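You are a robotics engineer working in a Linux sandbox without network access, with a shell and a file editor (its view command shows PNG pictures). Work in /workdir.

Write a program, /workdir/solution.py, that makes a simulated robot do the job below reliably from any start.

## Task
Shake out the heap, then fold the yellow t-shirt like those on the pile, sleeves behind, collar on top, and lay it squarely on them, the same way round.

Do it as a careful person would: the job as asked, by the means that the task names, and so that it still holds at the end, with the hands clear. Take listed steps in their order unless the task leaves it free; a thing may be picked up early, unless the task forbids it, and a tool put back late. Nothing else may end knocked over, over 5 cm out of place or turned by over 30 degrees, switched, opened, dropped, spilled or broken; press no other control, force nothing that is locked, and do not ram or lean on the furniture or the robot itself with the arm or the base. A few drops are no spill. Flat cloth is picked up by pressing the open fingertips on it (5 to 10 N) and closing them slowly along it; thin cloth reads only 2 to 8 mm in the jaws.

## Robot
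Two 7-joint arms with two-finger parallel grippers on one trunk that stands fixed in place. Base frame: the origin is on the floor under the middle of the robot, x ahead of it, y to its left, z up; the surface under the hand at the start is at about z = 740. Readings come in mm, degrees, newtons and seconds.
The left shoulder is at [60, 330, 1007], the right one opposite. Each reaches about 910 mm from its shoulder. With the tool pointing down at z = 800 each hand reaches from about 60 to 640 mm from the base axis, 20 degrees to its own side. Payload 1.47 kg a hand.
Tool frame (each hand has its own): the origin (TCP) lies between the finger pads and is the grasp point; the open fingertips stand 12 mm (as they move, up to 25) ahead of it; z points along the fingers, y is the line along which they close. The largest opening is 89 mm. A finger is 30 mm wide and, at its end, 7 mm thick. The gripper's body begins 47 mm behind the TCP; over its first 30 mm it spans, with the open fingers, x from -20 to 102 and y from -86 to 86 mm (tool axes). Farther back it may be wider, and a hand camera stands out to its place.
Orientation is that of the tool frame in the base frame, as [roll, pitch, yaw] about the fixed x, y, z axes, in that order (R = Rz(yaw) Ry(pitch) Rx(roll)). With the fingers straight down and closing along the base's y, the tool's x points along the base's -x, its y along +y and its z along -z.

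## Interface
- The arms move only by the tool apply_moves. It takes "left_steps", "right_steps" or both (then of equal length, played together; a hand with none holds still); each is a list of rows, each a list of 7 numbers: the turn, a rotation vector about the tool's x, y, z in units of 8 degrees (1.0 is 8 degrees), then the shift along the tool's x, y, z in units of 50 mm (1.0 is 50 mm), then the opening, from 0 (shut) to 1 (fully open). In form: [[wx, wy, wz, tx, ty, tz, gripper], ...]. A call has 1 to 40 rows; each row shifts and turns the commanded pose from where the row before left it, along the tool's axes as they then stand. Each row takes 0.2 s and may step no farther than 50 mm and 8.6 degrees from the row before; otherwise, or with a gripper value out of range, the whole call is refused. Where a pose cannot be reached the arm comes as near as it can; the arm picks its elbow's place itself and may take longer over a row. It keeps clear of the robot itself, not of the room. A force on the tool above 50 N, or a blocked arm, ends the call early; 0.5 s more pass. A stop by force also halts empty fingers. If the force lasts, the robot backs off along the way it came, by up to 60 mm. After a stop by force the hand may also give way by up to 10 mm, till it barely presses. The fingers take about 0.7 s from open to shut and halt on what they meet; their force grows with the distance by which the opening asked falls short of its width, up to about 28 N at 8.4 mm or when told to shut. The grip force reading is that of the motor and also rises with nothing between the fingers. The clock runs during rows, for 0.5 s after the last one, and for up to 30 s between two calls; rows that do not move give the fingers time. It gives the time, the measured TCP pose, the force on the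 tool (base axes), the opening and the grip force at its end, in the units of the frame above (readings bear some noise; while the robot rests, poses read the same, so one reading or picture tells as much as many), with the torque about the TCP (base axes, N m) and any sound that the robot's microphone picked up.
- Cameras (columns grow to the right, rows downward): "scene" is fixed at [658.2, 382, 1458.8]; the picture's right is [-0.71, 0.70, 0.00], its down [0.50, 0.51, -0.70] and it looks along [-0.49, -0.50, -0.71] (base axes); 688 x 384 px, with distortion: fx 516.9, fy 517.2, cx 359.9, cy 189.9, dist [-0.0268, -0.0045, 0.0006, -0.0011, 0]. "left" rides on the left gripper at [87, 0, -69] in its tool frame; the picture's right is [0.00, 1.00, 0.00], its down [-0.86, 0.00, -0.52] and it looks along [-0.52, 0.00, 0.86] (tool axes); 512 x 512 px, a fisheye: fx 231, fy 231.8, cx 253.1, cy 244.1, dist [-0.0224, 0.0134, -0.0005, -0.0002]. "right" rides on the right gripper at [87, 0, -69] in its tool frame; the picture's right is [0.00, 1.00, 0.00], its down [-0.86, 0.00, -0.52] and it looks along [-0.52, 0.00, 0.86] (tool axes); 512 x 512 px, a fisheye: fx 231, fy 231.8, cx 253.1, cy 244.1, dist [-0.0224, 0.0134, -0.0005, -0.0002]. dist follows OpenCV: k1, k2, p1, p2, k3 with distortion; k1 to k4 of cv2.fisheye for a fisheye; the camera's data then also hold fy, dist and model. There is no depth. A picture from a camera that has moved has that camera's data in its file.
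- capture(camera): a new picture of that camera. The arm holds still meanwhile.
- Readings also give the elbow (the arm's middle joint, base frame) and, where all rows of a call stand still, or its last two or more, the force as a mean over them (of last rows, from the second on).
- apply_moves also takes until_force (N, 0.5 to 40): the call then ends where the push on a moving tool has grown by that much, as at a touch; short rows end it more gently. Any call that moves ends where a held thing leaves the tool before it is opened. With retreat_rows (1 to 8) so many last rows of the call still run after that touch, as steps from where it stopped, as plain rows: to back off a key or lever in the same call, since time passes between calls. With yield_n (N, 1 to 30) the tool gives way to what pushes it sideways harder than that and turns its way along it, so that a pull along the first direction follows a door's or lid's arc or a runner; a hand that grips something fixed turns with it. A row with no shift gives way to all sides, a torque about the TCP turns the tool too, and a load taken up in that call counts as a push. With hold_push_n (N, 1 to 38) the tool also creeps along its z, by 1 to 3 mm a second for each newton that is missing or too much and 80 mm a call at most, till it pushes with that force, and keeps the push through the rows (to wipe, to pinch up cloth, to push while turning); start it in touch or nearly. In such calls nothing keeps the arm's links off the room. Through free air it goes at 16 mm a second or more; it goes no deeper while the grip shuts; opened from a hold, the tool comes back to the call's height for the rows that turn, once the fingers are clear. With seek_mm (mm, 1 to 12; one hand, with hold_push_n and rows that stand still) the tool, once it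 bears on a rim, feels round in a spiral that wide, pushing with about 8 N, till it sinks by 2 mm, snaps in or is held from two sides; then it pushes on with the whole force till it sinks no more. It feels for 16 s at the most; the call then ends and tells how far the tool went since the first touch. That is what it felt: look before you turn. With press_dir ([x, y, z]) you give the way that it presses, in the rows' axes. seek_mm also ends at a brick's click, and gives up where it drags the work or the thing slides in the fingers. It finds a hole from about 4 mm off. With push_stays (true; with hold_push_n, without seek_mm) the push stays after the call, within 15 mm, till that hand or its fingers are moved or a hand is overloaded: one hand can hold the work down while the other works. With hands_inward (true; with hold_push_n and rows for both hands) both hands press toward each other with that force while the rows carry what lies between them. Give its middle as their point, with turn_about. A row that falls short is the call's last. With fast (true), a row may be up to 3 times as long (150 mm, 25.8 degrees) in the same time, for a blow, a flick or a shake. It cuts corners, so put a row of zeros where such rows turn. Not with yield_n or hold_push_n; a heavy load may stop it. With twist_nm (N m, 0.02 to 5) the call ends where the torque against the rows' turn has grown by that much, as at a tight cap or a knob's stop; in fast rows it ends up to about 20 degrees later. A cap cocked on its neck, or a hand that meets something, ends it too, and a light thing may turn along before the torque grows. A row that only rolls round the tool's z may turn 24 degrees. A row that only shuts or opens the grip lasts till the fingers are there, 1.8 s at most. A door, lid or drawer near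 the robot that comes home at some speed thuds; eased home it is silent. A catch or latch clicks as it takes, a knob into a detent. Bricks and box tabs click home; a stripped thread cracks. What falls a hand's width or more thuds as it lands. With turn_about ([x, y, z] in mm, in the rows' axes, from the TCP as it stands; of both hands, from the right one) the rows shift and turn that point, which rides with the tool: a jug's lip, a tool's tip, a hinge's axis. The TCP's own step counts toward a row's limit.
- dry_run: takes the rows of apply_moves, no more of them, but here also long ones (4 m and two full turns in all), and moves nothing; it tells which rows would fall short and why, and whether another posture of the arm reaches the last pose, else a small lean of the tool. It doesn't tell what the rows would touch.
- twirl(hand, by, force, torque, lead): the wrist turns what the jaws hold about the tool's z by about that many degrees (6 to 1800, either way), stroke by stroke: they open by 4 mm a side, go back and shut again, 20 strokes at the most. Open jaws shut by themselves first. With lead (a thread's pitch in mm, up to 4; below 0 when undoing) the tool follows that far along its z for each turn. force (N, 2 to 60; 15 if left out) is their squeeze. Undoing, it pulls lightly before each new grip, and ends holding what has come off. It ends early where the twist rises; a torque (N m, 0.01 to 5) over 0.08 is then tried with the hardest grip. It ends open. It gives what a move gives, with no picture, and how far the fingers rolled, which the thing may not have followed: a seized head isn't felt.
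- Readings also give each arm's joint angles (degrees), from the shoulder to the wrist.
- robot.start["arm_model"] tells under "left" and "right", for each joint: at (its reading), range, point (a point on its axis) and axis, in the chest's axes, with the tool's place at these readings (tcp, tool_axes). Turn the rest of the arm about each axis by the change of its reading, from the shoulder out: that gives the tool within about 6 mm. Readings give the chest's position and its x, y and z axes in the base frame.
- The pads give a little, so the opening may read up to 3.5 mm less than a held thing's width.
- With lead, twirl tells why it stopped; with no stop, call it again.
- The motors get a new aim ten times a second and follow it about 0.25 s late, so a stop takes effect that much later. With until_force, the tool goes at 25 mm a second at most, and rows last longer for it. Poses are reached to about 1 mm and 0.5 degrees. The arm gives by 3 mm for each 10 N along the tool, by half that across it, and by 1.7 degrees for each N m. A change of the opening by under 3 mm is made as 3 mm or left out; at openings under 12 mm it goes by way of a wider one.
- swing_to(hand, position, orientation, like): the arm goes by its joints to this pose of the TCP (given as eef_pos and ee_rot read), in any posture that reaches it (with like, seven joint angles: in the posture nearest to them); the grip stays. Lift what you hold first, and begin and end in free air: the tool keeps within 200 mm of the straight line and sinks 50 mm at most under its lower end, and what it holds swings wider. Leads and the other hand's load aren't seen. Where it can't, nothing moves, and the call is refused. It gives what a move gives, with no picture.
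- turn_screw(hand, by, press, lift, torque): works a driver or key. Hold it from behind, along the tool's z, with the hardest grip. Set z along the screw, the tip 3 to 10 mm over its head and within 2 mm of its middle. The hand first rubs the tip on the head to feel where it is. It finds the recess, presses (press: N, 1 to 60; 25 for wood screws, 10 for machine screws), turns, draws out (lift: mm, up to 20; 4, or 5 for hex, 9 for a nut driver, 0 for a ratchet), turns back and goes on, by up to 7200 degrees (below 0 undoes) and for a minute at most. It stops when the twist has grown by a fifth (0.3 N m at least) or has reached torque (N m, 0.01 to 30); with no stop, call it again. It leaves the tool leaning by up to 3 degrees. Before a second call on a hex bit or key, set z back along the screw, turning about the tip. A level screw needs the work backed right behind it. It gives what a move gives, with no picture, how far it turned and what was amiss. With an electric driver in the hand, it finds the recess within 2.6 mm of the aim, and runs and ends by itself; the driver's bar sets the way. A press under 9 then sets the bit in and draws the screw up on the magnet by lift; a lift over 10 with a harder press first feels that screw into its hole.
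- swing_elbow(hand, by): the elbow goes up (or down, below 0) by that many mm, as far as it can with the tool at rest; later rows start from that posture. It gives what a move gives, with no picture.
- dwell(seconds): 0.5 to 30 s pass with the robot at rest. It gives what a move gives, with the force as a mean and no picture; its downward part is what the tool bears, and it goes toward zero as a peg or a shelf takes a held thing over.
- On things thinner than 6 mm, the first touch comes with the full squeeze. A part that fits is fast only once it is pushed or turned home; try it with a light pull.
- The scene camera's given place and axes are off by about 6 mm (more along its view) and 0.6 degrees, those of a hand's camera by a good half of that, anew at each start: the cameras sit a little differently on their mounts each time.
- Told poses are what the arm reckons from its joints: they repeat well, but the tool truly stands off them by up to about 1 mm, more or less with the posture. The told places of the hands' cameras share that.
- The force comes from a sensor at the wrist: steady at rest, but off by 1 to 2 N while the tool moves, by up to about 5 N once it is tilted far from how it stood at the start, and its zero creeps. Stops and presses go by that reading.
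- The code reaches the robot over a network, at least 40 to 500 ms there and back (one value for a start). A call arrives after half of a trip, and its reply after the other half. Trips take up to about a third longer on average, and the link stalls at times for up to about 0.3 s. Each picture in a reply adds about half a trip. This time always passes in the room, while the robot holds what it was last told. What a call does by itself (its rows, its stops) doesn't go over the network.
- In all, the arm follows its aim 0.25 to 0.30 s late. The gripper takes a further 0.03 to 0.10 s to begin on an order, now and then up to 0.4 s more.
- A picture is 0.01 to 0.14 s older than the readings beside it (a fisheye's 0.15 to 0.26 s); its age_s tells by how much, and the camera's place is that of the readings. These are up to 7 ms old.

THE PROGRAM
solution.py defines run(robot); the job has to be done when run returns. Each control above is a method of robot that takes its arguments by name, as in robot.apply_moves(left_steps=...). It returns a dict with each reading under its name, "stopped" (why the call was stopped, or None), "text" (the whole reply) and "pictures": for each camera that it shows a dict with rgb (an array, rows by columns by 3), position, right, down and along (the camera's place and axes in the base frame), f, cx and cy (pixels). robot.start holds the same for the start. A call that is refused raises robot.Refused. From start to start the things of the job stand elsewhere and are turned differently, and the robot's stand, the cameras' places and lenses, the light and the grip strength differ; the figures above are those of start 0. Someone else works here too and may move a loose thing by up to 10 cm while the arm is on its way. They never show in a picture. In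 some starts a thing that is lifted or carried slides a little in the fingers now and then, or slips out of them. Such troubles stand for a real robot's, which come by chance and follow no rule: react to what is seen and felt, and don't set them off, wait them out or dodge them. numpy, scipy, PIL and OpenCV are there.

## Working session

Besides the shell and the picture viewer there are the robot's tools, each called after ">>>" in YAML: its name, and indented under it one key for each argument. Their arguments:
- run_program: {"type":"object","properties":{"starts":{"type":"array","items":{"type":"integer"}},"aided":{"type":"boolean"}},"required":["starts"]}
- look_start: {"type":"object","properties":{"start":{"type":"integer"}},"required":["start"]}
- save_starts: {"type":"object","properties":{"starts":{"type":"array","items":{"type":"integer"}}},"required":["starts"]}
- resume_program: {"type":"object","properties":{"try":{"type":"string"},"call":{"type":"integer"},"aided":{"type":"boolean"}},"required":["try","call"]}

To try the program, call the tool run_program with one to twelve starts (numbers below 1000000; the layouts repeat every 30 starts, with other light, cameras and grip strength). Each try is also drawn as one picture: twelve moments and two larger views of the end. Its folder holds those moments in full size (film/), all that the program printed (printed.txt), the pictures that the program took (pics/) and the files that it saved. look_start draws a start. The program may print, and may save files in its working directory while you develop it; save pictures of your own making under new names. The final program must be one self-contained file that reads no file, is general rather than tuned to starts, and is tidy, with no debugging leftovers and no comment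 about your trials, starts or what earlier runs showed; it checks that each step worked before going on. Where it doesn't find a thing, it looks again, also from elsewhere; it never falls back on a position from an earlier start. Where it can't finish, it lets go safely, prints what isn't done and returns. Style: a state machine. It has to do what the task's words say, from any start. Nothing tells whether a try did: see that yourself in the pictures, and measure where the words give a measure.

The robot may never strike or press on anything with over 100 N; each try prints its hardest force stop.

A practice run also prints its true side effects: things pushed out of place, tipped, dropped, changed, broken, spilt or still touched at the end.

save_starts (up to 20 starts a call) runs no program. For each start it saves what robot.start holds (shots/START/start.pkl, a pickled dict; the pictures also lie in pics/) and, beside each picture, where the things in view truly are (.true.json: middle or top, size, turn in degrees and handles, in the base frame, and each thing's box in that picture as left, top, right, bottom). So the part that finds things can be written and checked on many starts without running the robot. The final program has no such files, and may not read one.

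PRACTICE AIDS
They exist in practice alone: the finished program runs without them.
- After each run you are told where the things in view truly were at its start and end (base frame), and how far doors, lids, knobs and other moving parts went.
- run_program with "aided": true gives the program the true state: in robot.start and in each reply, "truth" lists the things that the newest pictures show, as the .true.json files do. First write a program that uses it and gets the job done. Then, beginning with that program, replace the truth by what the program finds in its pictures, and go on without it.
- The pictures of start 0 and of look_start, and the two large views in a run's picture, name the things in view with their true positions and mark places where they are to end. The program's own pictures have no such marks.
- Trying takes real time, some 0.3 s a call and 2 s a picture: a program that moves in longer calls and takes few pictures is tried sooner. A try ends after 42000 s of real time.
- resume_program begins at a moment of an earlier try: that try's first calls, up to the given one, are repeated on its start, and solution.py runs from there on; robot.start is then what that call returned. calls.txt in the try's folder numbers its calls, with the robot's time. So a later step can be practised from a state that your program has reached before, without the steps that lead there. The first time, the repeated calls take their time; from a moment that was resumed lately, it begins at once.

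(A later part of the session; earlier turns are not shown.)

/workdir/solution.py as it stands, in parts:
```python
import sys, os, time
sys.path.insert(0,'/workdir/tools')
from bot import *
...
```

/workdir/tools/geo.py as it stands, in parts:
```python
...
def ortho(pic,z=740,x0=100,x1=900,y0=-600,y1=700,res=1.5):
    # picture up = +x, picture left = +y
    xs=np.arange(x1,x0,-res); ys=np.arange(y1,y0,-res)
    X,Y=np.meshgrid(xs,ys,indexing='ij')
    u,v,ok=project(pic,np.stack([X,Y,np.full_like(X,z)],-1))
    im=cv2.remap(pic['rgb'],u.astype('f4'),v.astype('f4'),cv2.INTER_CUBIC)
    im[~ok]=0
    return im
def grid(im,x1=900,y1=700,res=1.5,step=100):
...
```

>>> run_program:
  starts: [0,1,2,3,4]
  aided: true

```text
start 0: the program ran to its end; ended at 60 s after 24 calls; force stops 0; side effects: none; picture: runs/006_start0/film.png
truly, at the start (base frame, mm): yellow t-shirt middle [390.0, 58.0, 772.0], its own corners (two of the hem, then the upper outer ends) [[469.0, 63.0, 741.0], [397.0, 54.0, 741.0], [341.0, 156.0, 741.0], [445.0, -19.0, 741.0]], the middle of its top edge [306.0, 80.0, 745.0], 21% lying open; folded green t-shirt middle [388.0, -350.0, 771.0], turned -78.0 degrees; folded blue t-shirt middle [398.0, -338.0, 750.0], turned -81.0 degrees; bamboo tray middle [373.0, 487.0, 751.0], turned -90.0 degrees; stone caddy middle [624.0, 357.0, 751.0], turned -90.0 degrees
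truly, at the end (base frame, mm): yellow t-shirt middle [501.0, 161.0, 756.0], its own corners (two of the hem, then the upper outer ends) [[589.0, 65.0, 742.0], [593.0, 225.0, 742.0], [527.0, 321.0, 741.0], [419.0, 7.0, 746.0]], the middle of its top edge [483.0, 210.0, 742.0], 32% lying open; stone caddy middle [624.0, 357.0, 751.0], turned -90.0 degrees; folded green t-shirt middle [388.0, -350.0, 771.0], turned -78.0 degrees; folded blue t-shirt middle [398.0, -338.0, 750.0], turned -81.0 degrees
-0.4, -1.6, -0.4] gap7.5 | r [488.8, -5.8, 1209.6] [-180, 0, -90] F[-0.3, 2.0, 0.4] gap3.6 E [226.0, -229.0, 1231.7] stopped in row 6 (left hand): the force on the tool changed by as much as was asked; the commanded pose now lies on the row's line, as far along as the tool got
     T [[535, 36, 1026], [523, 240, 1129], [508, 292, 1095], [497, -24, 1050], [473, 168, 1014]] 0.16
width 248.8
16 go8 76.6s t=50.5 l [479.8, 239.1, 1259.6] [-180, 0, 90] F[0.0, -0.8, -0.4] gap7.5 | r [479.8, -2.3, 1218.7] [180, 0, -90] F[0.0, 1.0, 0.7] gap3.6 E [228.9, -199.0, 1214.0] 
     T [[520, 49, 1036], [520, 235, 1161], [495, 287, 1125], [478, -21, 1057], [473, 183, 1037]] 0.16
     X ['right hand out of reach, approached as far as the arm can: row 3 (row 3: the arm is stretched; short by 40.0 mm and 0.0 degrees)']
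17 cap scene 11.4s
     T [[520, 49, 1035], [519, 235, 1161], [495, 293, 1125], [474, -23, 1057], [473, 183, 1037]] 0.17
18 go25 71.4s t=53.0 l [514.6, 236.2, 1236.9] [-180, 0, 90] F[-0.2, -0.1, -0.5] gap7.5 | r [483.7, -2.1, 1216.1] [180, 0, -90] F[0.1, 0.8, 0.0] gap3.6 E [230.0, -199.1, 1213.1] 
     T [[531, 30, 1030], [553, 231, 1138], [529, 286, 1102], [483, -26, 1054], [492, 170, 1018]] 0.17
     X ['right hand out of reach, approached as far as the arm can: row 1 (row 1: the arm is stretched; short by 35.0 mm and 0.0 degrees)']
19 go4 42.3s t=55.3 l [429.1, 130.7, 1150.6] [-180, 0, 0] F[-0.2, 0.3, -0.4] gap88.5 | r [378.7, -201.6, 1149.3] [-180, 0, 0] F[-0.4, 0.0, -0.3] gap88.8 E [-18.2, -313.1, 1294.0] 
     T [[589, 65, 742], [593, 225, 742], [527, 321, 741], [419, 7, 746], [483, 210, 742]] 0.32
20 cap left 3.0s
     T [[589, 65, 742], [593, 225, 742], [527, 321, 741], [419, 7, 746], [483, 210, 742]] 0.32
21 go2 4.8s t=57.7 l [330.5, 119.1, 1000.5] [-180, 0, 0] F[0.0, 0.0, 0.1] gap88.5 | r [379.9, -200.5, 1150.1] [180, 0, 0] F[0.4, 0.3, 0.1] gap88.8 E [-16.2, -313.1, 1293.9] 
     T [[589, 65, 742], [593, 225, 742], [527, 321, 741], [419, 7, 746], [483, 210, 742]] 0.32
22 cap left 2.3s
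     T [[589, 65, 742], [593, 225, 742], [527, 321, 741], [419, 7, 746], [483, 210, 742]] 0.32
23 go2 5.0s t=60.0 l [478.9, 119.9, 999.5] [-180, 0, 0] F[0.3, 0.1, 0.1] gap88.5 | r [379.8, -200.4, 1150.1] [180, 0, 0] F[-0.3, 0.1, 0.0] gap88.8 E [-16.2, -313.1, 1293.9] 
     T [[589, 65, 742], [593, 225, 742], [527, 321, 741], [419, 7, 746], [483, 210, 742]] 0.32
24 cap left 1.8s
     T [[589, 65, 742], [593, 225, 742], [527, 321, 741], [419, 7, 746], [483, 210, 742]] 0.32

start 1: the program ran to its end; ended at 65 s after 24 calls; force stops 1, the hardest at 58 N; side effects: none; picture: runs/006_start1/film.png
truly, at the start (base frame, mm): yellow t-shirt middle [396.0, 76.0, 772.0], its own corners (two of the hem, then the upper outer ends) [[317.0, 72.0, 741.0], [389.0, 80.0, 741.0], [445.0, -22.0, 741.0], [341.0, 153.0, 741.0]], the middle of its top edge [480.0, 54.0, 745.0], 21% lying open; folded green t-shirt middle [393.0, -307.0, 771.0], turned -96.0 degrees; folded blue t-shirt middle [403.0, -310.0, 750.0], turned -99.0 degrees; stone caddy middle [624.0, 357.0, 751.0], turned -90.0 degrees; bamboo tray middle [373.0, 487.0, 751.0], turned -90.0 degrees; red towel middle [630.0, -296.0, 765.0], its own corners [[577.0, -316.0, 744.0], [630.0, -410.0, 743.0], [625.0, -278.0, 816.0], [676.0, -128.0, 741.0]], 20% lying open; green soap bar middle [578.0, 497.0, 754.0], turned -82.0 degrees; wooden pot brush middle [663.0, 492.0, 774.0], turned -90.0 degrees; steel pourer middle [728.0, 437.0, 761.0], turned -90.0 degrees; sink stopper middle [583.0, 587.0, 757.0], turned -90.0 degrees; amber soap bottle middle [668.0, 577.0, 787.0], turned -90.0 degrees
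truly, at the end (base frame, mm): yellow t-shirt middle [496.0, 5.0, 762.0], its own corners (two of the hem, then the upper outer ends) [[487.0, -88.0, 742.0], [446.0, -80.0, 746.0], [585.0, 24.0, 755.0], [504.0, 46.0, 741.0]], the middle of its top edge [493.0, 126.0, 745.0], 25% lying open; stone caddy middle [624.0, 357.0, 751.0], turned -90.0 degrees; folded green t-shirt middle [393.0, -307.0, 771.0], turned -96.0 degrees; folded blue t-shirt middle [403.0, -310.0, 750.0], turned -99.0 degrees
 force on the tool changed by as much as was asked (hand on the other arm); the commanded pose now lies on the row's line, as far along as the tool got
     T [[527, -59, 742], [521, -73, 866], [562, -58, 1023], [580, 57, 792], [547, 73, 998]] 0.14
width 119.9
16 go8 83.0s t=55.3 l [479.7, 75.8, 1252.3] [177, 0, -55] F[-0.4, -0.1, -0.2] gap2.7 | r [478.5, -36.3, 1258.8] [-177, 0, -62] F[0.0, 0.1, -0.7] gap7.6 E [214.0, -220.1, 1237.1] 
     T [[479, -54, 919], [442, -52, 1080], [487, -55, 1236], [506, 65, 994], [489, 68, 1200]] 0.13
     X ['left hand out of reach, approached as far as the arm can: row 3 (row 3: the arm is stretched; short by 7.0 mm and 0.0 degrees)']
17 cap scene 7.7s
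     T [[455, -61, 921], [432, -55, 1084], [487, -55, 1236], [498, 59, 993], [489, 68, 1200]] 0.14
18 go25 43.5s t=57.1 l [497.1, 77.4, 1240.8] [177, 0, -55] F[-1.4, -0.2, -0.2] gap2.7 | r [487.5, -36.9, 1252.6] [-177, 0, -62] F[0.0, 0.2, -0.3] gap7.6 E [220.9, -217.9, 1231.1] 
     T [[462, -62, 915], [441, -54, 1078], [496, -56, 1230], [509, 59, 982], [506, 69, 1189]] 0.14
     X ['left hand out of reach, approached as far as the arm can: row 1 (row 1: the arm is stretched; short by 22.0 mm and 0.0 degrees)', 'right hand out of reach, approached as far as the arm can: row 1 (row 1: the arm is stretched; short by 33.0 mm and 0.0 degrees)']
19 go3 44.9s t=59.9 l [430.6, 129.6, 1149.9] [-180, 0, 0] F[-0.8, -0.2, 0.1] gap88.8 | r [381.7, -199.2, 1149.9] [-180, 0, 0] F[0.3, -0.1, -0.2] gap88.3 E [9.1, -375.8, 1297.0] 
     T [[487, -88, 742], [446, -80, 746], [585, 24, 755], [504, 46, 741], [493, 126, 745]] 0.25
20 cap left 1.9s
     T [[487, -88, 742], [446, -80, 746], [585, 24, 755], [504, 46, 741], [493, 126, 745]] 0.25
21 go2 5.4s t=62.1 l [329.2, 120.5, 998.7] [-180, 0, 0] F[-0.6, 0.1, 0.2] gap88.8 | r [381.9, -198.8, 1149.9] [-180, 0, 0] F[0.5, 0.1, -0.1] gap88.3 E [9.1, -375.8, 1297.0] 
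     T [[487, -88, 742], [446, -80, 746], [585, 24, 755], [504, 46, 741], [493, 126, 745]] 0.25
22 cap left 2.2s
     T [[487, -88, 742], [446, -80, 746], [585, 24, 755], [504, 46, 741], [493, 126, 745]] 0.25
23 go2 4.0s t=64.4 l [479.3, 120.3, 1001.1] [-180, 0, 0] F[-0.6, -0.1, -0.3] gap88.8 | r [381.9, -198.7, 1149.9] [-180, 0, 0] F[0.4, 0.1, -0.1] gap88.3 E [9.1, -375.8, 1297.0] 
     T [[487, -88, 742], [446, -80, 746], [585, 24, 755], [504, 46, 741], [493, 126, 745]] 0.25
24 cap left 1.8s
     T [[487, -88, 742], [446, -80, 746], [585, 24, 755], [504, 46, 741], [493, 126, 745]] 0.25

start 2: the program ran to its end; ended at 78 s after 30 calls; force stops 0; side effects: none; picture: runs/006_start2/film.png
truly, at the start (base frame, mm): yellow t-shirt middle [390.0, 58.0, 772.0], its own corners (two of the hem, then the upper outer ends) [[469.0, 62.0, 741.0], [397.0, 54.0, 741.0], [341.0, 156.0, 741.0], [445.0, -19.0, 741.0]], the middle of its top edge [306.0, 80.0, 745.0], 21% lying open; red towel middle [629.0, -296.0, 765.0], its own corners [[577.0, -316.0, 744.0], [630.0, -410.0, 743.0], [625.0, -278.0, 816.0], [676.0, -129.0, 741.0]], 20% lying open; folded green t-shirt middle [371.0, -393.0, 771.0], turned -84.0 degrees; folded blue t-shirt middle [383.0, -385.0, 750.0], turned -87.0 degrees; stone caddy middle [625.0, 357.0, 751.0], turned -90.0 degrees; bamboo tray middle [373.0, 487.0, 751.0], turned -90.0 degrees
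truly, at the end (base frame, mm): yellow t-shirt middle [501.0, 142.0, 754.0], its own corners (two of the hem, then the upper outer ends) [[511.0, -90.0, 746.0], [485.0, 167.0, 794.0], [392.0, 225.0, 741.0], [603.0, 122.0, 741.0]], the middle of its top edge [510.0, 256.0, 748.0], 36% lying open; stone caddy middle [625.0, 357.0, 751.0], turned -90.0 degrees; folded green t-shirt middle [371.0, -393.0, 771.0], turned -84.0 degrees; folded blue t-shirt middle [383.0, -385.0, 750.0], turned -87.0 degrees
truly, parts that move: brown starter box lid flap turns from 90 (shut) to 0 (open) degrees: 0 at the start, 0 to 0 on the way, 0 at the end
3.5 | r [477.2, -15.7, 1223.8] [-180, 0, 89] F[0.1, 2.0, 0.4] gap3.8 E [213.8, -236.0, 1243.8] stopped in row 8 (right hand): the force on the tool changed by as much as was asked; the commanded pose now lies on the row's line, as far along as the tool got
     T [[479, -32, 1207], [480, 271, 1222], [416, 257, 882], [508, 182, 1090], [477, 269, 1053]] 0.15
width 268.2
22 go8 57.4s t=69.5 l [480.6, 248.4, 1259.9] [180, 0, 90] F[-0.2, -1.2, -1.0] gap3.5 | r [480.0, -12.3, 1225.9] [-180, 0, 89] F[0.2, 0.9, -0.1] gap3.8 E [227.2, -210.0, 1222.0] 
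     T [[481, -29, 1209], [481, 267, 1253], [428, 258, 912], [511, 192, 1113], [481, 277, 1084]] 0.15
     X ['right hand out of reach, approached as far as the arm can: row 3 (row 3: the arm is stretched; short by 34.0 mm and 0.0 degrees)']
23 cap scene 3.9s
     T [[481, -29, 1209], [481, 267, 1253], [428, 258, 912], [512, 193, 1113], [480, 277, 1084]] 0.15
24 go25 27.8s t=70.8 l [517.6, 248.5, 1237.9] [180, 0, 90] F[-0.4, -1.6, -0.3] gap3.5 | r [484.2, -12.6, 1222.8] [-180, 0, 89] F[0.3, 1.3, 0.2] gap3.8 E [229.0, -210.1, 1221.0] 
     T [[486, -29, 1206], [519, 267, 1231], [495, 262, 886], [540, 183, 1095], [525, 271, 1062]] 0.13
     X ['right hand out of reach, approached as far as the arm can: row 1 (row 1: the arm is stretched; short by 35.0 mm and 0.0 degrees)']
25 go4 28.5s t=73.7 l [430.7, 131.8, 1150.5] [-180, 0, 0] F[0.0, -0.1, 0.2] gap89.0 | r [380.3, -199.9, 1150.3] [180, 0, 0] F[-0.1, -0.1, 0.0] gap89.0 E [-18.0, -303.9, 1292.9] 
     T [[511, -90, 746], [485, 167, 794], [392, 225, 741], [603, 122, 741], [510, 256, 748]] 0.36
26 cap left 1.6s
     T [[511, -90, 746], [485, 167, 794], [392, 225, 741], [603, 122, 741], [510, 256, 748]] 0.36
27 go2 4.8s t=75.7 l [329.3, 119.1, 998.9] [-180, 0, 0] F[-0.4, 0.3, 0.0] gap89.0 | r [380.2, -200.4, 1150.4] [180, 0, 0] F[0.1, -0.2, 0.3] gap89.0 E [-18.0, -303.9, 1292.9] 
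     T [[511, -90, 746], [485, 167, 794], [392, 225, 741], [603, 122, 741], [510, 256, 748]] 0.36
28 cap left 2.0s
     T [[511, -90, 746], [485, 167, 794], [392, 225, 741], [603, 122, 741], [510, 256, 748]] 0.36
29 go2 6.3s t=77.7 l [479.1, 118.8, 1000.0] [-180, 0, 0] F[-0.2, 0.1, -0.4] gap89.0 | r [380.1, -200.2, 1150.1] [180, 0, 0] F[0.0, -0.1, 0.1] gap89.0 E [-18.0, -303.9, 1292.9] 
     T [[511, -90, 746], [485, 167, 794], [392, 225, 741], [603, 122, 741], [510, 256, 748]] 0.36
30 cap left 1.4s
     T [[511, -90, 746], [485, 167, 794], [392, 225, 741], [603, 122, 741], [510, 256, 748]] 0.36

start 3: the program ran to its end; ended at 79 s after 30 calls; force stops 0; side effects: none; picture: runs/006_start3/film.png
truly, at the start (base frame, mm): yellow t-shirt middle [396.0, 76.0, 772.0], its own corners (two of the hem, then the upper outer ends) [[317.0, 72.0, 741.0], [389.0, 80.0, 741.0], [445.0, -22.0, 741.0], [341.0, 153.0, 741.0]], the middle of its top edge [480.0, 54.0, 745.0], 21% lying open; folded green t-shirt middle [401.0, -233.0, 771.0], turned -99.0 degrees; folded blue t-shirt middle [411.0, -236.0, 750.0], turned -102.0 degrees; bamboo tray middle [373.0, 487.0, 751.0], turned -90.0 degrees; stone caddy middle [625.0, 357.0, 751.0], turned -90.0 degrees
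truly, at the end (base frame, mm): yellow t-shirt middle [511.0, 246.0, 762.0], its own corners (two of the hem, then the upper outer ends) [[521.0, 266.0, 797.0], [443.0, 43.0, 754.0], [621.0, 203.0, 741.0], [451.0, 250.0, 741.0]], the middle of its top edge [574.0, 390.0, 765.0], 30% lying open; stone caddy middle [625.0, 357.0, 751.0], turned -90.0 degrees; folded green t-shirt middle [401.0, -233.0, 771.0], turned -99.0 degrees; folded blue t-shirt middle [411.0, -236.0, 750.0], turned -102.0 degrees
truly, parts that move: brown starter box lid flap turns from 90 (shut) to 0 (open) degrees: 0 at the start, 0 to 0 on the way, 0 at the end
.3, 0.0] gap6.4 | r [475.5, -12.6, 1221.6] [-180, 0, 89] F[0.1, 1.6, 0.3] gap2.5 E [214.1, -240.1, 1245.0] stopped in row 8 (left hand): the force on the tool changed by as much as was asked; the commanded pose now lies on the row's line, as far along as the tool got
     T [[482, 264, 1199], [479, -15, 1189], [527, 233, 1049], [435, 271, 899], [541, 317, 1061]] 0.17
width 263.5
22 go8 63.0s t=69.4 l [480.7, 246.5, 1259.8] [-180, 0, 90] F[0.0, -1.6, -0.7] gap6.4 | r [481.0, -9.6, 1222.0] [-180, 0, 89] F[-0.1, 1.5, -0.1] gap2.5 E [226.1, -214.1, 1225.0] 
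     T [[482, 260, 1231], [484, -13, 1188], [525, 241, 1079], [430, 268, 931], [545, 313, 1096]] 0.16
     X ['right hand out of reach, approached as far as the arm can: row 3 (row 3: the arm is stretched; short by 37.0 mm and 0.0 degrees)']
23 cap scene 9.2s
     T [[482, 260, 1231], [484, -13, 1188], [526, 241, 1079], [433, 269, 931], [545, 314, 1096]] 0.16
24 go25 31.8s t=71.2 l [517.6, 246.6, 1236.1] [-180, 0, 90] F[-0.1, -2.1, -0.6] gap6.4 | r [484.9, -10.4, 1219.5] [-180, 0, 89] F[0.1, 1.0, 0.0] gap2.5 E [228.0, -211.1, 1221.8] 
     T [[519, 260, 1207], [489, -14, 1186], [567, 233, 1057], [506, 275, 904], [596, 310, 1077]] 0.15
     X ['right hand out of reach, approached as far as the arm can: row 1 (row 1: the arm is stretched; short by 35.0 mm and 0.0 degrees)']
25 go4 40.4s t=74.0 l [431.7, 131.5, 1152.1] [-180, 0, 0] F[-0.2, -0.3, 0.3] gap88.8 | r [379.2, -200.4, 1149.8] [-180, 0, 0] F[0.1, -0.3, 0.1] gap88.8 E [-17.1, -312.0, 1294.0] 
     T [[521, 266, 797], [443, 43, 754], [621, 203, 741], [451, 250, 741], [574, 390, 765]] 0.3
26 cap left 2.3s
     T [[521, 266, 797], [443, 43, 754], [621, 203, 741], [451, 250, 741], [574, 390, 765]] 0.3
27 go2 4.7s t=76.4 l [329.8, 118.4, 999.7] [-180, 0, 0] F[-0.3, -0.2, 0.1] gap88.8 | r [379.2, -199.9, 1149.8] [-180, 0, 0] F[0.1, 0.0, 0.1] gap88.8 E [-17.1, -312.0, 1294.0] 
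     T [[521, 266, 797], [443, 43, 754], [621, 203, 741], [451, 250, 741], [574, 390, 765]] 0.3
28 cap left 3.0s
     T [[521, 266, 797], [443, 43, 754], [621, 203, 741], [451, 250, 741], [574, 390, 765]] 0.3
29 go2 3.0s t=78.2 l [480.4, 120.5, 1001.1] [-180, 0, 0] F[0.1, 0.1, 0.6] gap88.8 | r [379.1, -200.0, 1150.0] [-180, 0, 0] F[0.4, 0.0, 0.0] gap88.8 E [-17.1, -312.0, 1294.0] 
     T [[521, 266, 797], [443, 43, 754], [621, 203, 741], [451, 250, 741], [574, 390, 765]] 0.3
30 cap left 2.1s
     T [[521, 266, 797], [443, 43, 754], [621, 203, 741], [451, 250, 741], [574, 390, 765]] 0.3

start 4: the program ran to its end; ended at 69 s after 45 calls; force stops 0; side effects: none; picture: runs/006_start4/film.png
truly, at the start (base frame, mm): yellow t-shirt middle [390.0, 58.0, 772.0], its own corners (two of the hem, then the upper outer ends) [[469.0, 62.0, 741.0], [397.0, 54.0, 741.0], [341.0, 156.0, 741.0], [445.0, -19.0, 741.0]], the middle of its top edge [306.0, 80.0, 745.0], 21% lying open; stone caddy middle [625.0, 357.0, 751.0], turned -90.0 degrees; green soap bar middle [578.0, 497.0, 754.0], turned -82.0 degrees; bamboo tray middle [373.0, 487.0, 751.0], turned -90.0 degrees; wooden pot brush middle [663.0, 492.0, 774.0], turned -90.0 degrees; folded green t-shirt middle [388.0, -230.0, 771.0], turned -71.0 degrees; folded blue t-shirt middle [397.0, -220.0, 750.0], turned -74.0 degrees; sink stopper middle [583.0, 587.0, 757.0], turned -90.0 degrees; amber soap bottle middle [668.0, 577.0, 787.0], turned -90.0 degrees; steel pourer middle [728.0, 437.0, 761.0], turned -90.0 degrees; caddy leaflet middle [877.0, 437.0, 873.0], turned -90.0 degrees
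truly, at the end (base frame, mm): yellow t-shirt middle [390.0, 58.0, 772.0], its own corners (two of the hem, then the upper outer ends) [[469.0, 62.0, 741.0], [397.0, 54.0, 741.0], [341.0, 156.0, 741.0], [445.0, -19.0, 741.0]], the middle of its top edge [306.0, 80.0, 745.0], 21% lying open; folded green t-shirt middle [388.0, -230.0, 771.0], turned -71.0 degrees; folded blue t-shirt middle [397.0, -220.0, 750.0], turned -74.0 degrees; red towel middle [629.0, -296.0, 765.0], its own corners [[577.0, -316.0, 744.0], [630.0, -410.0, 743.0], [625.0, -278.0, 816.0], [676.0, -129.0, 741.0]], 20% lying open; bamboo tray middle [373.0, 487.0, 751.0], turned -90.0 degrees; stone caddy middle [625.0, 357.0, 751.0], turned -90.0 degrees; green soap bar middle [578.0, 497.0, 754.0], turned -82.0 degrees
truly, parts that move: brown starter box lid flap turns from 90 (shut) to 0 (open) degrees: 0 at the start, 0 to 0 on the way, 0 at the end
6.0, 1280.8] 
     T [[469, 62, 741], [397, 54, 741], [341, 156, 741], [445, -19, 741], [306, 80, 745]] 0.21
90 -270 0.4 left hand would fall short: row 23, 24, 25, 26, 27, 28, 29, 30 (row 23: the arm would meet the other arm; short by 7.0 mm and 0.0 degrees; no clear posture reaches the last pose from here; it does with the tool turned by [-21.0, -21.0, 0.0] degrees about the base axes)
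37 go8 8.3s t=63.4 l [450.3, 300.1, 900.3] [180, 0, -90] F[0.2, 0.0, 0.2] gap0.0 | r [450.4, -0.2, 899.3] [-180, 0, 90] F[0.1, -0.3, -0.4] gap0.0 E [216.1, -333.0, 1260.1] 
     T [[469, 62, 741], [397, 54, 741], [341, 156, 741], [445, -19, 741], [306, 80, 745]] 0.21
90 -90 0 left hand would fall short: row 23, 24, 25, 26, 27, 28, 29, 30 (row 23: the arm would meet the other arm; short by 9.0 mm and 0.0 degrees; no clear posture reaches the last pose from here; it does with the tool turned by [0.0, -30.0, 0.0] degrees about the base axes)
39 go1 3.9s t=65.0 l [450.2, 300.2, 900.3] [-180, 0, -90] F[0.3, 0.2, 0.3] gap36.0 | r [450.1, 0.2, 899.3] [180, 0, 90] F[0.2, -0.3, -0.2] gap36.0 E [215.0, -332.9, 1261.3] 
     T [[469, 62, 741], [397, 54, 741], [341, 156, 741], [445, -19, 741], [306, 80, 745]] 0.21
90 -90 0.4 left hand would fall short: row 23, 24, 25, 26, 27, 28, 29, 30 (row 23: the arm would meet the other arm; short by 7.0 mm and 0.0 degrees; no clear posture reaches the last pose from here; it does with the tool turned by [0.0, -30.0, 0.0] degrees about the base axes)
41 go4 4.9s t=66.8 l [349.0, 330.2, 899.8] [180, 0, -90] F[0.4, 0.0, 0.3] gap36.0 | r [449.9, 50.2, 901.2] [-180, 0, 0] F[0.2, 0.0, 0.0] gap36.0 E [211.0, -282.1, 1259.0] 
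     T [[469, 62, 741], [397, 54, 741], [341, 156, 741], [445, -19, 741], [306, 80, 745]] 0.21
left hand would fall short: row 12, 13, 14, 15, 16, 17, 18, 19, 20, 21, 22 (row 12: the arm would meet the other arm; short by 11.0 mm and 0.0 degrees; no clear posture reaches the last pose from here; it does with the tool turned by [0.0, -30.0, 0.0] degrees about the base axes)
43 go4 5.1s t=68.4 l [349.7, 329.4, 1100.3] [180, 0, 0] F[0.6, -0.4, 0.0] gap36.0 | r [399.6, -99.8, 999.5] [-180, 0, 0] F[0.0, -0.1, 0.0] gap36.0 E [18.0, -285.0, 1298.1] 
     T [[469, 62, 741], [397, 54, 741], [341, 156, 741], [445, -19, 741], [306, 80, 745]] 0.21
right hand would fall short: row 17, 19, 20, 21 (row 17: the arm would meet the robot's body; short by 10.0 mm and 0.0 degrees; another posture of the arm reaches the last pose)
every row is in reach
```

```bash
cd /workdir; cat > tools/log.py <<'E'
import sys,re
for l in open(sys.argv[1]):
    if l.startswith('     T') and 'T' not in sys.argv[2:]: continue
    l=re.sub(r' \[-?1[78]\d, -?\d, (-?\d+)\]',r' y\1',l); l=l.replace(', ',',').replace('; the commanded pose now lies on the row\'s line,as far along as the tool got','').replace('the force on the tool changed by as much as was asked','force')
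    l=re.sub(r'; no clear posture.*','',l)
    print(l.rstrip()[:230])
E
python3 tools/log.py runs/006_start4/printed.txt | grep -v -E '^(2[6-9]|3[0-9]|4[0-9]) go'; python3 tools/log.py runs/006_start2/printed.txt | sed -n 5,26p
cat > tools/sheet.py <<'E'
import sys,glob,json,cv2,numpy as np
sys.path.insert(0,'/workdir/tools')
from geo import *
def load(f):
    p=json.load(open(f[:-4]+'.json')); p['rgb']=cv2.imread(f)[:,:,::-1].copy(); return p
def tile(f,size=400,raw=False,box=(130,770,-200,440)):
    p=load(f)
    if p['model']=='fisheye' and not raw and p['along'][2]<-0.6:
        res=(box[1]-box[0])/size
        im=grid(ortho(p,741,*box,res),box[1],box[3],res)[:size,:size]
    else:
        im=p['rgb']; k=size/max(im.shape[:2]); im=cv2.resize(im,None,fx=k,fy=k,interpolation=cv2.INTER_AREA)
    im=np.pad(im,((0,size-im.shape[0]),(0,size-im.shape[1]),(0,0))).copy()
    cv2.putText(im,f.split('/')[-3].split('start')[-1]+':'+f.split('/')[-1][:-4],(40,size-8),0,0.5,(255,0,255),1)
    return im[:,:,::-1]
def sheet(rows,out='/workdir/tmp/a.png'):
    w=max(len(r) for r in rows); z=np.zeros_like(rows[0][0])
    cv2.imwrite(out,np.vstack([np.hstack(list(r)+[z]*(w-len(r))) for r in rows]))
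if __name__=='__main__':
    size=int(sys.argv[1])
    sheet([[tile(f,size) for f in sorted(glob.glob(d+'/pics/*.png')) if '/000_' not in f] for d in sys.argv[2:]])
E
python3 - <<'E'
import sys; sys.path.insert(0,'tools')
from sheet import *
rows=[]
for s in range(4):
    fs=[f for f in sorted(glob.glob(f'runs/006_start{s}/pics/*.png')) if '/000_' not in f][:-2]
    rows.append([tile(f,380) for f in fs])
sheet(rows)
E
```

```text
1 swing t=3.9 l [495.6,371.8,1060.6] y180 F[0.0,0.1,0.2] gap88.8 | r [380.2,-139.5,1150.0] y0 F[0.2,0.1,0.0] gap88.8 E [-10.1,-268.0,1290.1]
    [-22. -26.  39. 105.  16.  96.  15.] [-21.2,-25.3,37.9,104.8,15.3,95.3,15.5]
2 swing t=7.5 l [430.2,199.9,1149.4] y0 F[0.2,0.1,0.1] gap88.8 | r [380.1,-139.6,1149.9] y0 F[-0.1,0.1,0.0] gap88.8 E [-10.1,-268.0,1290.1]
    [ 18. -14.   1. 102.   0.  93.  19.] [17.0,-14.7,1.9,102.2,0.5,92.3,19.0]
3 cap left 2.9s
4 cap right 3.1s
5 go6 10.5s t=9.9 l [598.0,200.0,775.0] y0 F[0.0,0.0,0.1] gap0.0 | r [379.9,-140.2,1150.1] y0 F[0.2,-0.3,0.2] gap88.8 E [-10.1,-268.0,1290.1]
6 go16 7.8s t=12.1 l [599.1,199.2,764.6] y0 F[0.1,0.0,0.9] gap0.0 | r [379.9,-140.3,1150.1] y0 F[0.3,-0.1,0.1] gap88.8 E [-10.1,-268.0,1290.1] stopped in row 8 (left hand): force
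7 go4 7.3s t=13.6 l [599.3,199.1,764.6] y0 F[-1.2,0.5,4.0] gap0.0 | r [379.8,-140.3,1150.1] y0 F[0.2,-0.1,0.1] gap88.8 E [-10.1,-268.0,1290.1]
8 go7 11.8s t=15.8 l [399.8,301.7,1098.5] y0 F[0.4,0.2,0.0] gap0.0 | r [379.6,-139.8,1150.0] y0 F[-0.1,0.3,0.3] gap88.8 E [-10.1,-268.0,1290.1]
9 go6 7.8s t=17.9 l [599.4,199.7,773.8] y0 F[0.1,0.0,0.1] gap36.0 | r [379.9,-140.3,1150.0] y0 F[-0.2,-0.1,0.3] gap88.8 E [-11.0,-268.0,1290.0]
10 go15 7.0s t=20.0 l [599.3,199.5,765.0] y0 F[-0.4,0.3,0.5] gap36.0 | r [379.9,-140.4,1150.0] y0 F[-0.2,0.0,-0.3] gap88.8 E [-10.0,-268.0,1290.0] stopped in row 7 (left hand): force
11 go4 6.3s t=21.4 l [599.6,199.4,764.9] y0 F[-1.7,0.6,3.7] gap36.0 | r [379.8,-140.4,1150.1] y0 F[-0.1,-0.3,-0.1] gap88.8 E [-10.0,-268.0,1290.0]
12 go7 6.9s t=23.6 l [399.9,299.9,1099.2] y0 F[0.2,0.1,-0.2] gap36.0 | r [379.5,-140.2,1150.1] y0 F[-0.3,0.1,0.1] gap88.8 E [-10.9,-267.8,1290.0]
13 go6 6.2s t=25.7 l [247.8,199.5,775.2] y0 F[0.1,0.3,0.5] gap88.8 | r [379.8,-140.5,1150.1] y0 F[-0.2,-0.1,0.2] gap88.8 E [-10.9,-267.8,1290.0]
14 go16 10.9s t=29.2 l [249.7,199.1,752.6] y0 F[-0.3,0.6,1.7] gap88.8 | r [379.8,-140.4,1150.1] y0 F[-0.2,-0.1,0.2] gap88.8 E [-10.1,-267.8,1290.0] stopped in row 14 (left hand): force
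15 go4 5.1s t=30.7 l [249.8,199.0,752.5] y0 F[-1.9,1.4,7.1] gap89.2 | r [379.8,-140.5,1150.1] y0 F[-0.1,0.1,0.2] gap88.8 E [-10.1,-267.8,1290.0]
16 go7 6.4s t=32.7 l [399.9,299.7,1097.1] y0 F[0.4,0.2,0.6] gap88.8 | r [380.0,-140.4,1150.0] y0 F[0.0,0.0,0.0] gap88.8 E [-11.0,-268.0,1289.8]
17 go7 8.7s t=35.6 l [400.6,300.5,1097.8] y0 F[0.1,0.2,0.2] gap88.8 | r [600.7,0.6,775.3] y0 F[0.0,0.2,0.1] gap35.2 E [312.8,-280.0,1156.1]
18 go16 7.5s t=37.8 l [400.6,300.5,1097.8] y0 F[0.0,0.0,0.3] gap88.8 | r [600.8,0.2,764.4] y0 F[-0.3,-0.2,0.2] gap35.2 E [315.0,-278.1,1150.9] stopped in row 8 (right hand): force
19 go4 5.0s t=39.3 l [400.5,300.5,1097.9] y0 F[0.0,0.1,0.2] gap88.8 | r [600.8,0.4,764.4] y0 F[-1.1,-0.7,3.3] gap35.2 E [315.0,-278.1,1150.9]
20 go7 5.7s t=41.4 l [400.7,300.5,1097.5] y0 F[0.1,-0.3,0.2] gap88.8 | r [399.3,-99.0,1097.7] y0 F[-0.4,-0.8,-0.7] gap35.2 E [8.9,-271.0,1294.0]
21 go6 5.7s t=43.2 l [400.5,300.6,1097.8] y0 F[0.2,0.3,0.3] gap88.8 | r [246.6,-60.8,777.6] y0 F[0.3,0.0,0.0] gap35.2 E [0.0,-246.0,1285.9]
22 go17 7.0s t=45.6 l [400.6,300.5,1097.9] y0 F[0.2,0.1,0.3] gap88.8 | r [248.7,-59.1,764.4] y0 F[0.1,-0.6,0.8] gap35.2 E [17.1,-237.9,1286.9] stopped in row 9 (right hand): force
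23 go4 5.5s t=47.0 l [400.4,300.5,1097.9] y0 F[0.2,0.0,0.3] gap88.8 | r [248.7,-59.0,764.2] y0 F[-3.7,-1.7,9.4] gap35.2 E [18.1,-237.0,1287.0]
24 go7 7.3s t=49.1 l [400.5,300.5,1097.7] y0 F[-0.2,0.1,0.2] gap88.8 | r [399.0,-220.6,1098.8] y0 F[0.4,0.5,-0.1] gap35.2 E [-20.2,-279.9,1288.9]
25 go3 7.4s t=51.2 l [449.9,299.4,900.1] y0 F[0.1,0.1,0.3] gap0.0 | r [450.3,-1.4,898.0] y0 F[0.2,0.1,0.0] gap0.0 E [186.9,-304.1,1275.0]
180 -180 0 left hand would fall short: row 22,23,24,25,26,27,28,29,30 (row 22: the arm would meet the other arm; short by 10.0 mm and 0.0 degrees
180 -180 0.4 left hand would fall short: row 23,24,25,26,27,28,29,30 (row 23: the arm would meet the other arm; short by 10.0 mm and 0.0 degrees
270 -270 0 left hand would fall short: row 23,24,25,26,27,28,29,30 (row 23: the arm would meet the other arm; short by 6.0 mm and 0.0 degrees
270 -270 0.4 left hand would fall short: row 23,24,25,26,27,28,29,30 (row 23: the arm would meet the other arm; short by 6.0 mm and 0.0 degrees
90 -270 0 left hand would fall short: row 23,24,25,26,27,28,29,30 (row 23: the arm would meet the other arm; short by 9.0 mm and 0.0 degrees
90 -270 0.4 left hand would fall short: row 23,24,25,26,27,28,29,30 (row 23: the arm would meet the other arm; short by 7.0 mm and 0.0 degrees
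90 -90 0 left hand would fall short: row 23,24,25,26,27,28,29,30 (row 23: the arm would meet the other arm; short by 9.0 mm and 0.0 degrees
90 -90 0.4 left hand would fall short: row 23,24,25,26,27,28,29,30 (row 23: the arm would meet the other arm; short by 7.0 mm and 0.0 degrees
left hand would fall short: row 12,13,14,15,16,17,18,19,20,21,22 (row 12: the arm would meet the other arm; short by 11.0 mm and 0.0 degrees
right hand would fall short: row 17,19,20,21 (row 17: the arm would meet the robot's body; short by 10.0 mm and 0.0 degrees; another posture of the arm reaches the last pose)
every row is in reach
3 go5 53.3s t=9.6 l [347.5,144.4,772.3] y26 F[0.1,0.2,0.3] gap35.8 | r [379.7,-139.8,1150.2] y0 F[0.3,-0.1,-0.3] gap89.0 E [-10.1,-268.2,1289.8]
4 go8 104.1s t=12.2 l [349.7,143.3,768.5] y27 F[-0.5,0.1,8.8] gap3.5 | r [379.6,-139.8,1150.2] y0 F[0.3,0.0,-0.2] gap89.0 E [-10.1,-268.2,1289.8]
5 go16 127.6s t=17.5 l [448.9,128.9,1287.1] y0 F[-0.3,-0.1,-0.7] gap3.5 | r [379.7,-139.9,1150.2] y0 F[0.0,-0.4,-0.1] gap89.0 E [-10.1,-268.2,1289.8]
6 go15 82.2s t=21.2 l [398.3,331.4,849.7] y0 F[0.3,0.5,0.2] gap3.5 | r [380.4,-230.0,1099.4] y0 F[-0.1,-0.1,-0.3] gap89.0 E [-39.0,-267.0,1280.1]
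7 go3 36.3s t=22.6 l [398.0,331.1,849.9] y0 F[0.0,0.0,-0.2] gap3.5 | r [399.1,0.4,1000.4] y0 F[0.0,-0.7,-0.4] gap89.0 E [96.2,-293.0,1300.0]
8 cap right 5.1s
9 go4 35.8s t=24.2 l [398.2,330.6,849.7] y0 F[-0.1,0.0,0.0] gap3.5 | r [465.6,-12.7,772.4] y11 F[0.1,-0.1,0.3] gap35.5 E [264.2,-312.8,1223.0]
10 go8 89.6s t=27.6 l [398.1,330.6,849.7] y0 F[0.0,0.0,0.1] gap3.5 | r [467.0,-10.7,766.9] y11 F[-0.3,0.2,7.1] gap3.5 E [268.0,-311.9,1220.1]
11 go7 75.3s t=30.5 l [479.2,294.7,1160.2] y0 F[0.0,-0.1,-0.5] gap3.5 | r [477.2,-53.1,1157.1] y0 F[0.3,0.0,-0.5] gap3.5 E [166.9,-312.9,1284.0]
12 go15 132.6s t=34.6 l [480.9,364.5,1160.2] y0 F[0.0,-2.4,-0.4] gap3.5 | r [480.1,-124.4,1159.8] y0 F[0.2,2.5,-0.5] gap3.5 E [114.8,-311.1,1298.9] stopped in row 15 (right hand): force
width 488.9
13 go8 65.6s t=36.9 l [479.9,360.7,1161.3] y0 F[0.2,-1.6,-0.4] gap3.5 | r [480.0,-120.1,1161.1] y0 F[0.0,1.2,-0.3] gap3.5 E [117.1,-310.1,1299.0]
14 cap scene 4.9s
15 go24 313.2s t=48.9 l [238.2,361.9,899.1] y0 F[-0.1,0.1,-0.1] gap31.4 | r [240.0,-121.8,899.8] y0 F[-0.2,-0.1,0.1] gap31.7 E [-137.1,-303.0,1228.1]
16 go4 10.0s t=51.2 l [432.3,131.7,1150.6] y0 F[-0.2,-0.2,0.0] gap88.3 | r [381.4,-198.6,1150.1] y0 F[0.2,-0.2,-0.2] gap89.0 E [-18.9,-284.9,1291.3]
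17 cap left 1.6s
18 go5 7.7s t=53.0 l [365.9,83.4,772.5] y54 F[0.0,0.3,0.0] gap35.5 | r [231.5,-107.5,772.4] y55 F[0.1,-0.4,0.6] gap35.8 E [14.8,-295.1,1298.9]
19 go8 199.9s t=60.9 l [366.9,83.0,768.9] y55 F[-1.3,1.2,7.0] gap8.0 | r [232.2,-105.0,767.7] y55 F[0.4,0.3,6.1] gap3.8 E [25.1,-293.0,1300.1]
20 go10 123.1s t=64.8 l [477.7,222.6,1227.0] y90 F[0.0,0.1,-0.4] gap3.5 | r [474.9,9.0,1216.3] y89 F[0.2,-0.1,0.2] gap3.8 E [225.0,-204.1,1221.0]
     X ['right hand out of reach,approached as far as the arm can: row 10 (row 10: the arm is stretched; short by 13.0 mm and 1.0 degrees)']
21 go13 63.2s t=67.1 l [478.4,252.5,1228.6] y90 F[0.1,-1.9,-0.6] gap3.5 | r [477.2,-15.7,1223.8] y89 F[0.1,2.0,0.4] gap3.8 E [213.8,-236.0,1243.8] stopped in row 8 (right hand): force
width 268.2
```

View /workdir/tmp/a.png

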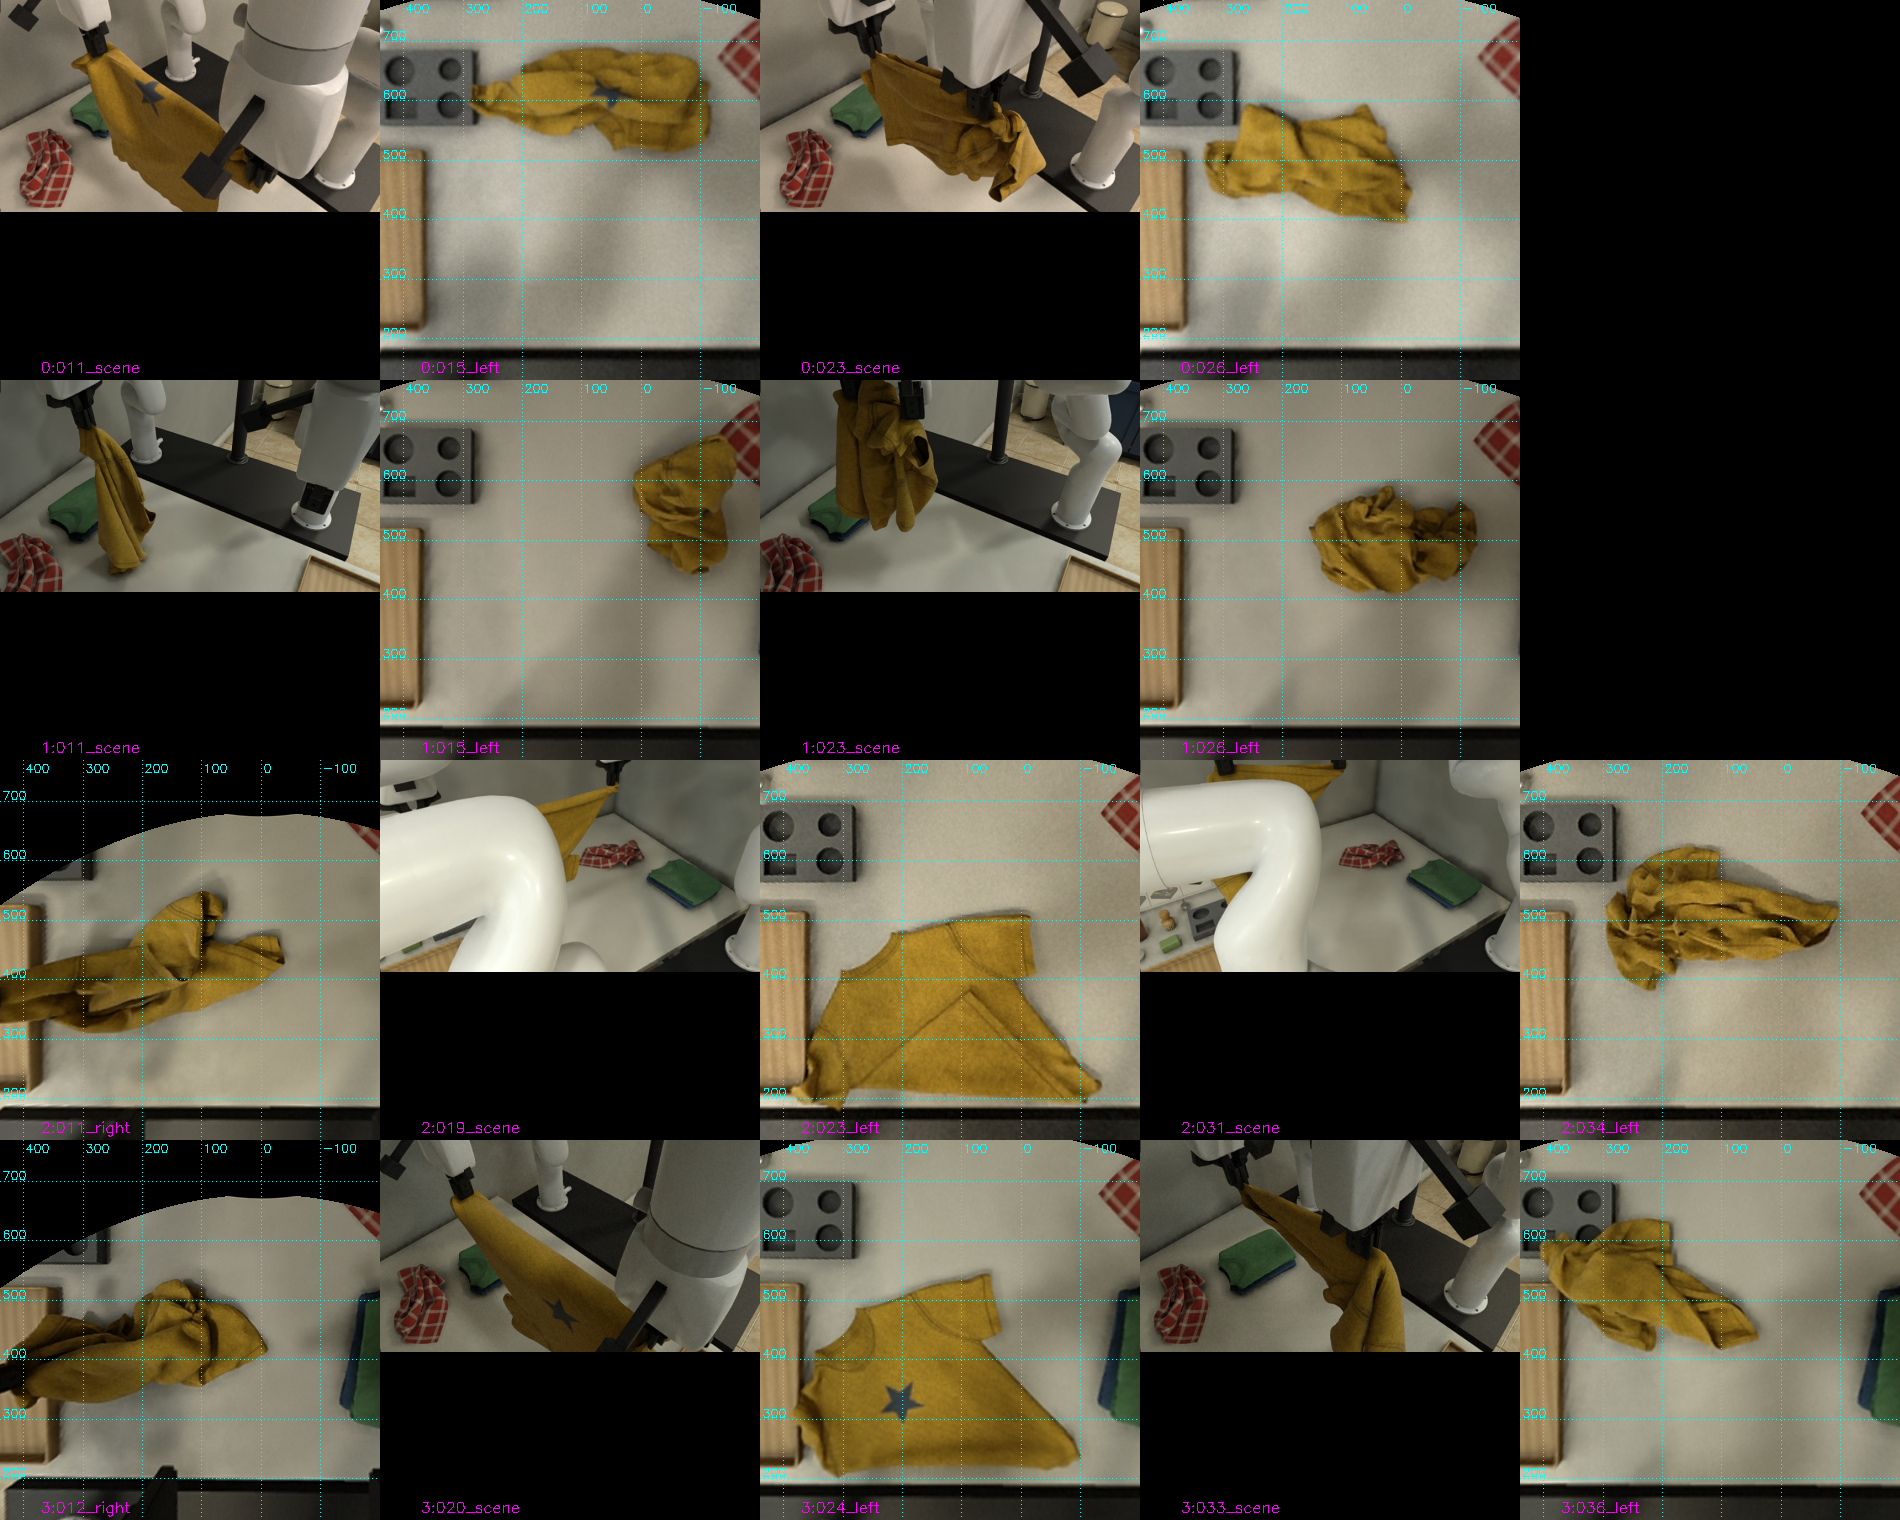

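```bash
cd /workdir; python3 tools/log.py runs/006_start1/printed.txt | sed -n 5,26p | cut -c1-200; python3 tools/log.py runs/006_start2/printed.txt T | grep -A1 '^17 cap'; python3 tools/log.py runs/006_start3/printed.txt T | grep -A1 '^17 cap'; python3 - <<'E'
import sys; sys.path.insert(0,'tools')
from sheet import *
a=[]
for f in ['runs/006_start2/pics/023_left.png','runs/006_start3/pics/024_left.png']:
    a.append(grid(ortho(load(f),742,150,570,-150,410,0.6),570,410,0.6,50)[:,:,::-1])
cv2.imwrite('tmp/a.png',np.hstack(a))
E
```

```text
3 go5 63.0s t=10.9 l [348.0,140.4,773.4] y-59 F[-0.4,-0.1,1.0] gap35.6 | r [439.5,-11.6,771.7] y-60 F[0.0,0.1,0.5] gap35.9 E [253.1,-310.0,1233.0]
4 go8 388.9s t=19.7 l [348.9,139.4,771.1] y-59 F[0.3,-0.1,5.9] gap7.3 | r [441.3,-9.7,768.8] y-60 F[0.9,0.7,6.8] gap8.1 E [253.9,-308.0,1231.0]
5 go8 84.0s t=22.2 l [482.9,283.4,1185.9] y-90 F[-0.2,-0.4,-0.5] gap6.5 | r [480.5,-45.8,1184.3] y-90 F[0.0,0.0,-0.5] gap3.2 E [189.1,-300.8,1274.0]
6 go15 88.1s t=25.0 l [481.5,324.1,1188.9] y-90 F[-0.6,0.2,-0.1] gap0.0 | r [480.4,-84.9,1187.9] y-90 F[0.4,0.3,-1.1] gap3.2 E [163.9,-315.3,1286.1] stopped in row 10 (right hand): force
width 409.0
7 go8 77.8s t=27.6 l [480.5,319.3,1189.4] y-90 F[-0.3,0.0,-0.6] gap0.0 | r [480.2,-80.4,1190.1] y-90 F[0.0,-0.2,-1.2] gap3.2 E [169.0,-314.9,1283.0]
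8 cap scene 10.3s
9 go25 99.2s t=31.1 l [630.2,320.0,1129.9] y-90 F[-0.6,-0.2,-0.3] gap0.0 | r [606.3,-80.3,1138.8] y-90 F[0.0,0.9,-0.8] gap3.2 E [283.1,-228.0,1176.0]
     X ['right hand out of reach,approached as far as the arm can: row 4 (row 4: the arm is stretched; short by 26.0 mm and 0.0 degrees)']
10 go4 89.4s t=34.4 l [429.9,130.7,1150.0] y0 F[-0.4,0.0,-0.3] gap88.8 | r [379.9,-200.3,1150.8] y0 F[0.0,0.2,-0.2] gap88.8 E [-24.1,-262.2,1283.9]
11 cap left 4.1s
12 go6 32.2s t=36.7 l [560.6,-12.1,777.6] y-33 F[17.8,25.9,3.6] gap35.9 | r [614.2,-115.2,776.2] y-41 F[-16.0,-22.5,14.9] gap38.3 E [292.9,-344.0,1190.9]
13 go8 591.0s t=49.0 l [559.5,-15.5,778.7] y-34 F[15.9,24.1,7.2] gap2.7 | r [610.6,-119.5,779.7] y-41 F[-17.3,-25.9,7.3] gap7.6 E [291.1,-342.9,1194.0]
14 go9 83.2s t=51.1 l [536.7,81.9,1049.1] y-55 F[-0.4,0.6,0.9] gap2.7 | r [553.4,-38.5,1047.5] y-61 F[-0.1,-1.0,1.5] gap7.6 E [193.0,-301.8,1271.9] stopped in row 7 (right hand): the force on the tool
15 go40 21.6s t=52.0 l [537.0,80.5,1049.7] y-55 F[-0.1,0.5,0.0] gap2.7 | r [553.1,-39.4,1045.4] y-62 F[-1.1,0.0,-0.1] gap7.6 E [199.1,-300.9,1269.1] stopped in row 1 (left hand): force (hand on the ot
width 119.9
16 go8 83.0s t=55.3 l [479.7,75.8,1252.3] y-55 F[-0.4,-0.1,-0.2] gap2.7 | r [478.5,-36.3,1258.8] y-62 F[0.0,0.1,-0.7] gap7.6 E [214.0,-220.1,1237.1]
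     X ['left hand out of reach,approached as far as the arm can: row 3 (row 3: the arm is stretched; short by 7.0 mm and 0.0 degrees)']
17 cap scene 7.7s
18 go25 43.5s t=57.1 l [497.1,77.4,1240.8] y-55 F[-1.4,-0.2,-0.2] gap2.7 | r [487.5,-36.9,1252.6] y-62 F[0.0,0.2,-0.3] gap7.6 E [220.9,-217.9,1231.1]
     X ['left hand out of reach,approached as far as the arm can: row 1 (row 1: the arm is stretched; short by 22.0 mm and 0.0 degrees)','right hand out of reach,approached as far as the arm can: row 
19 go3 44.9s t=59.9 l [430.6,129.6,1149.9] y0 F[-0.8,-0.2,0.1] gap88.8 | r [381.7,-199.2,1149.9] y0 F[0.3,-0.1,-0.2] gap88.3 E [9.1,-375.8,1297.0]
17 cap left 1.6s
     T [[231,-126,742],[385,91,751],[234,360,767],[508,4,746],[435,254,742]] 0.7
17 cap left 1.8s
     T [[375,130,741],[240,-100,744],[539,67,750],[259,318,741],[438,297,742]] 0.67
```

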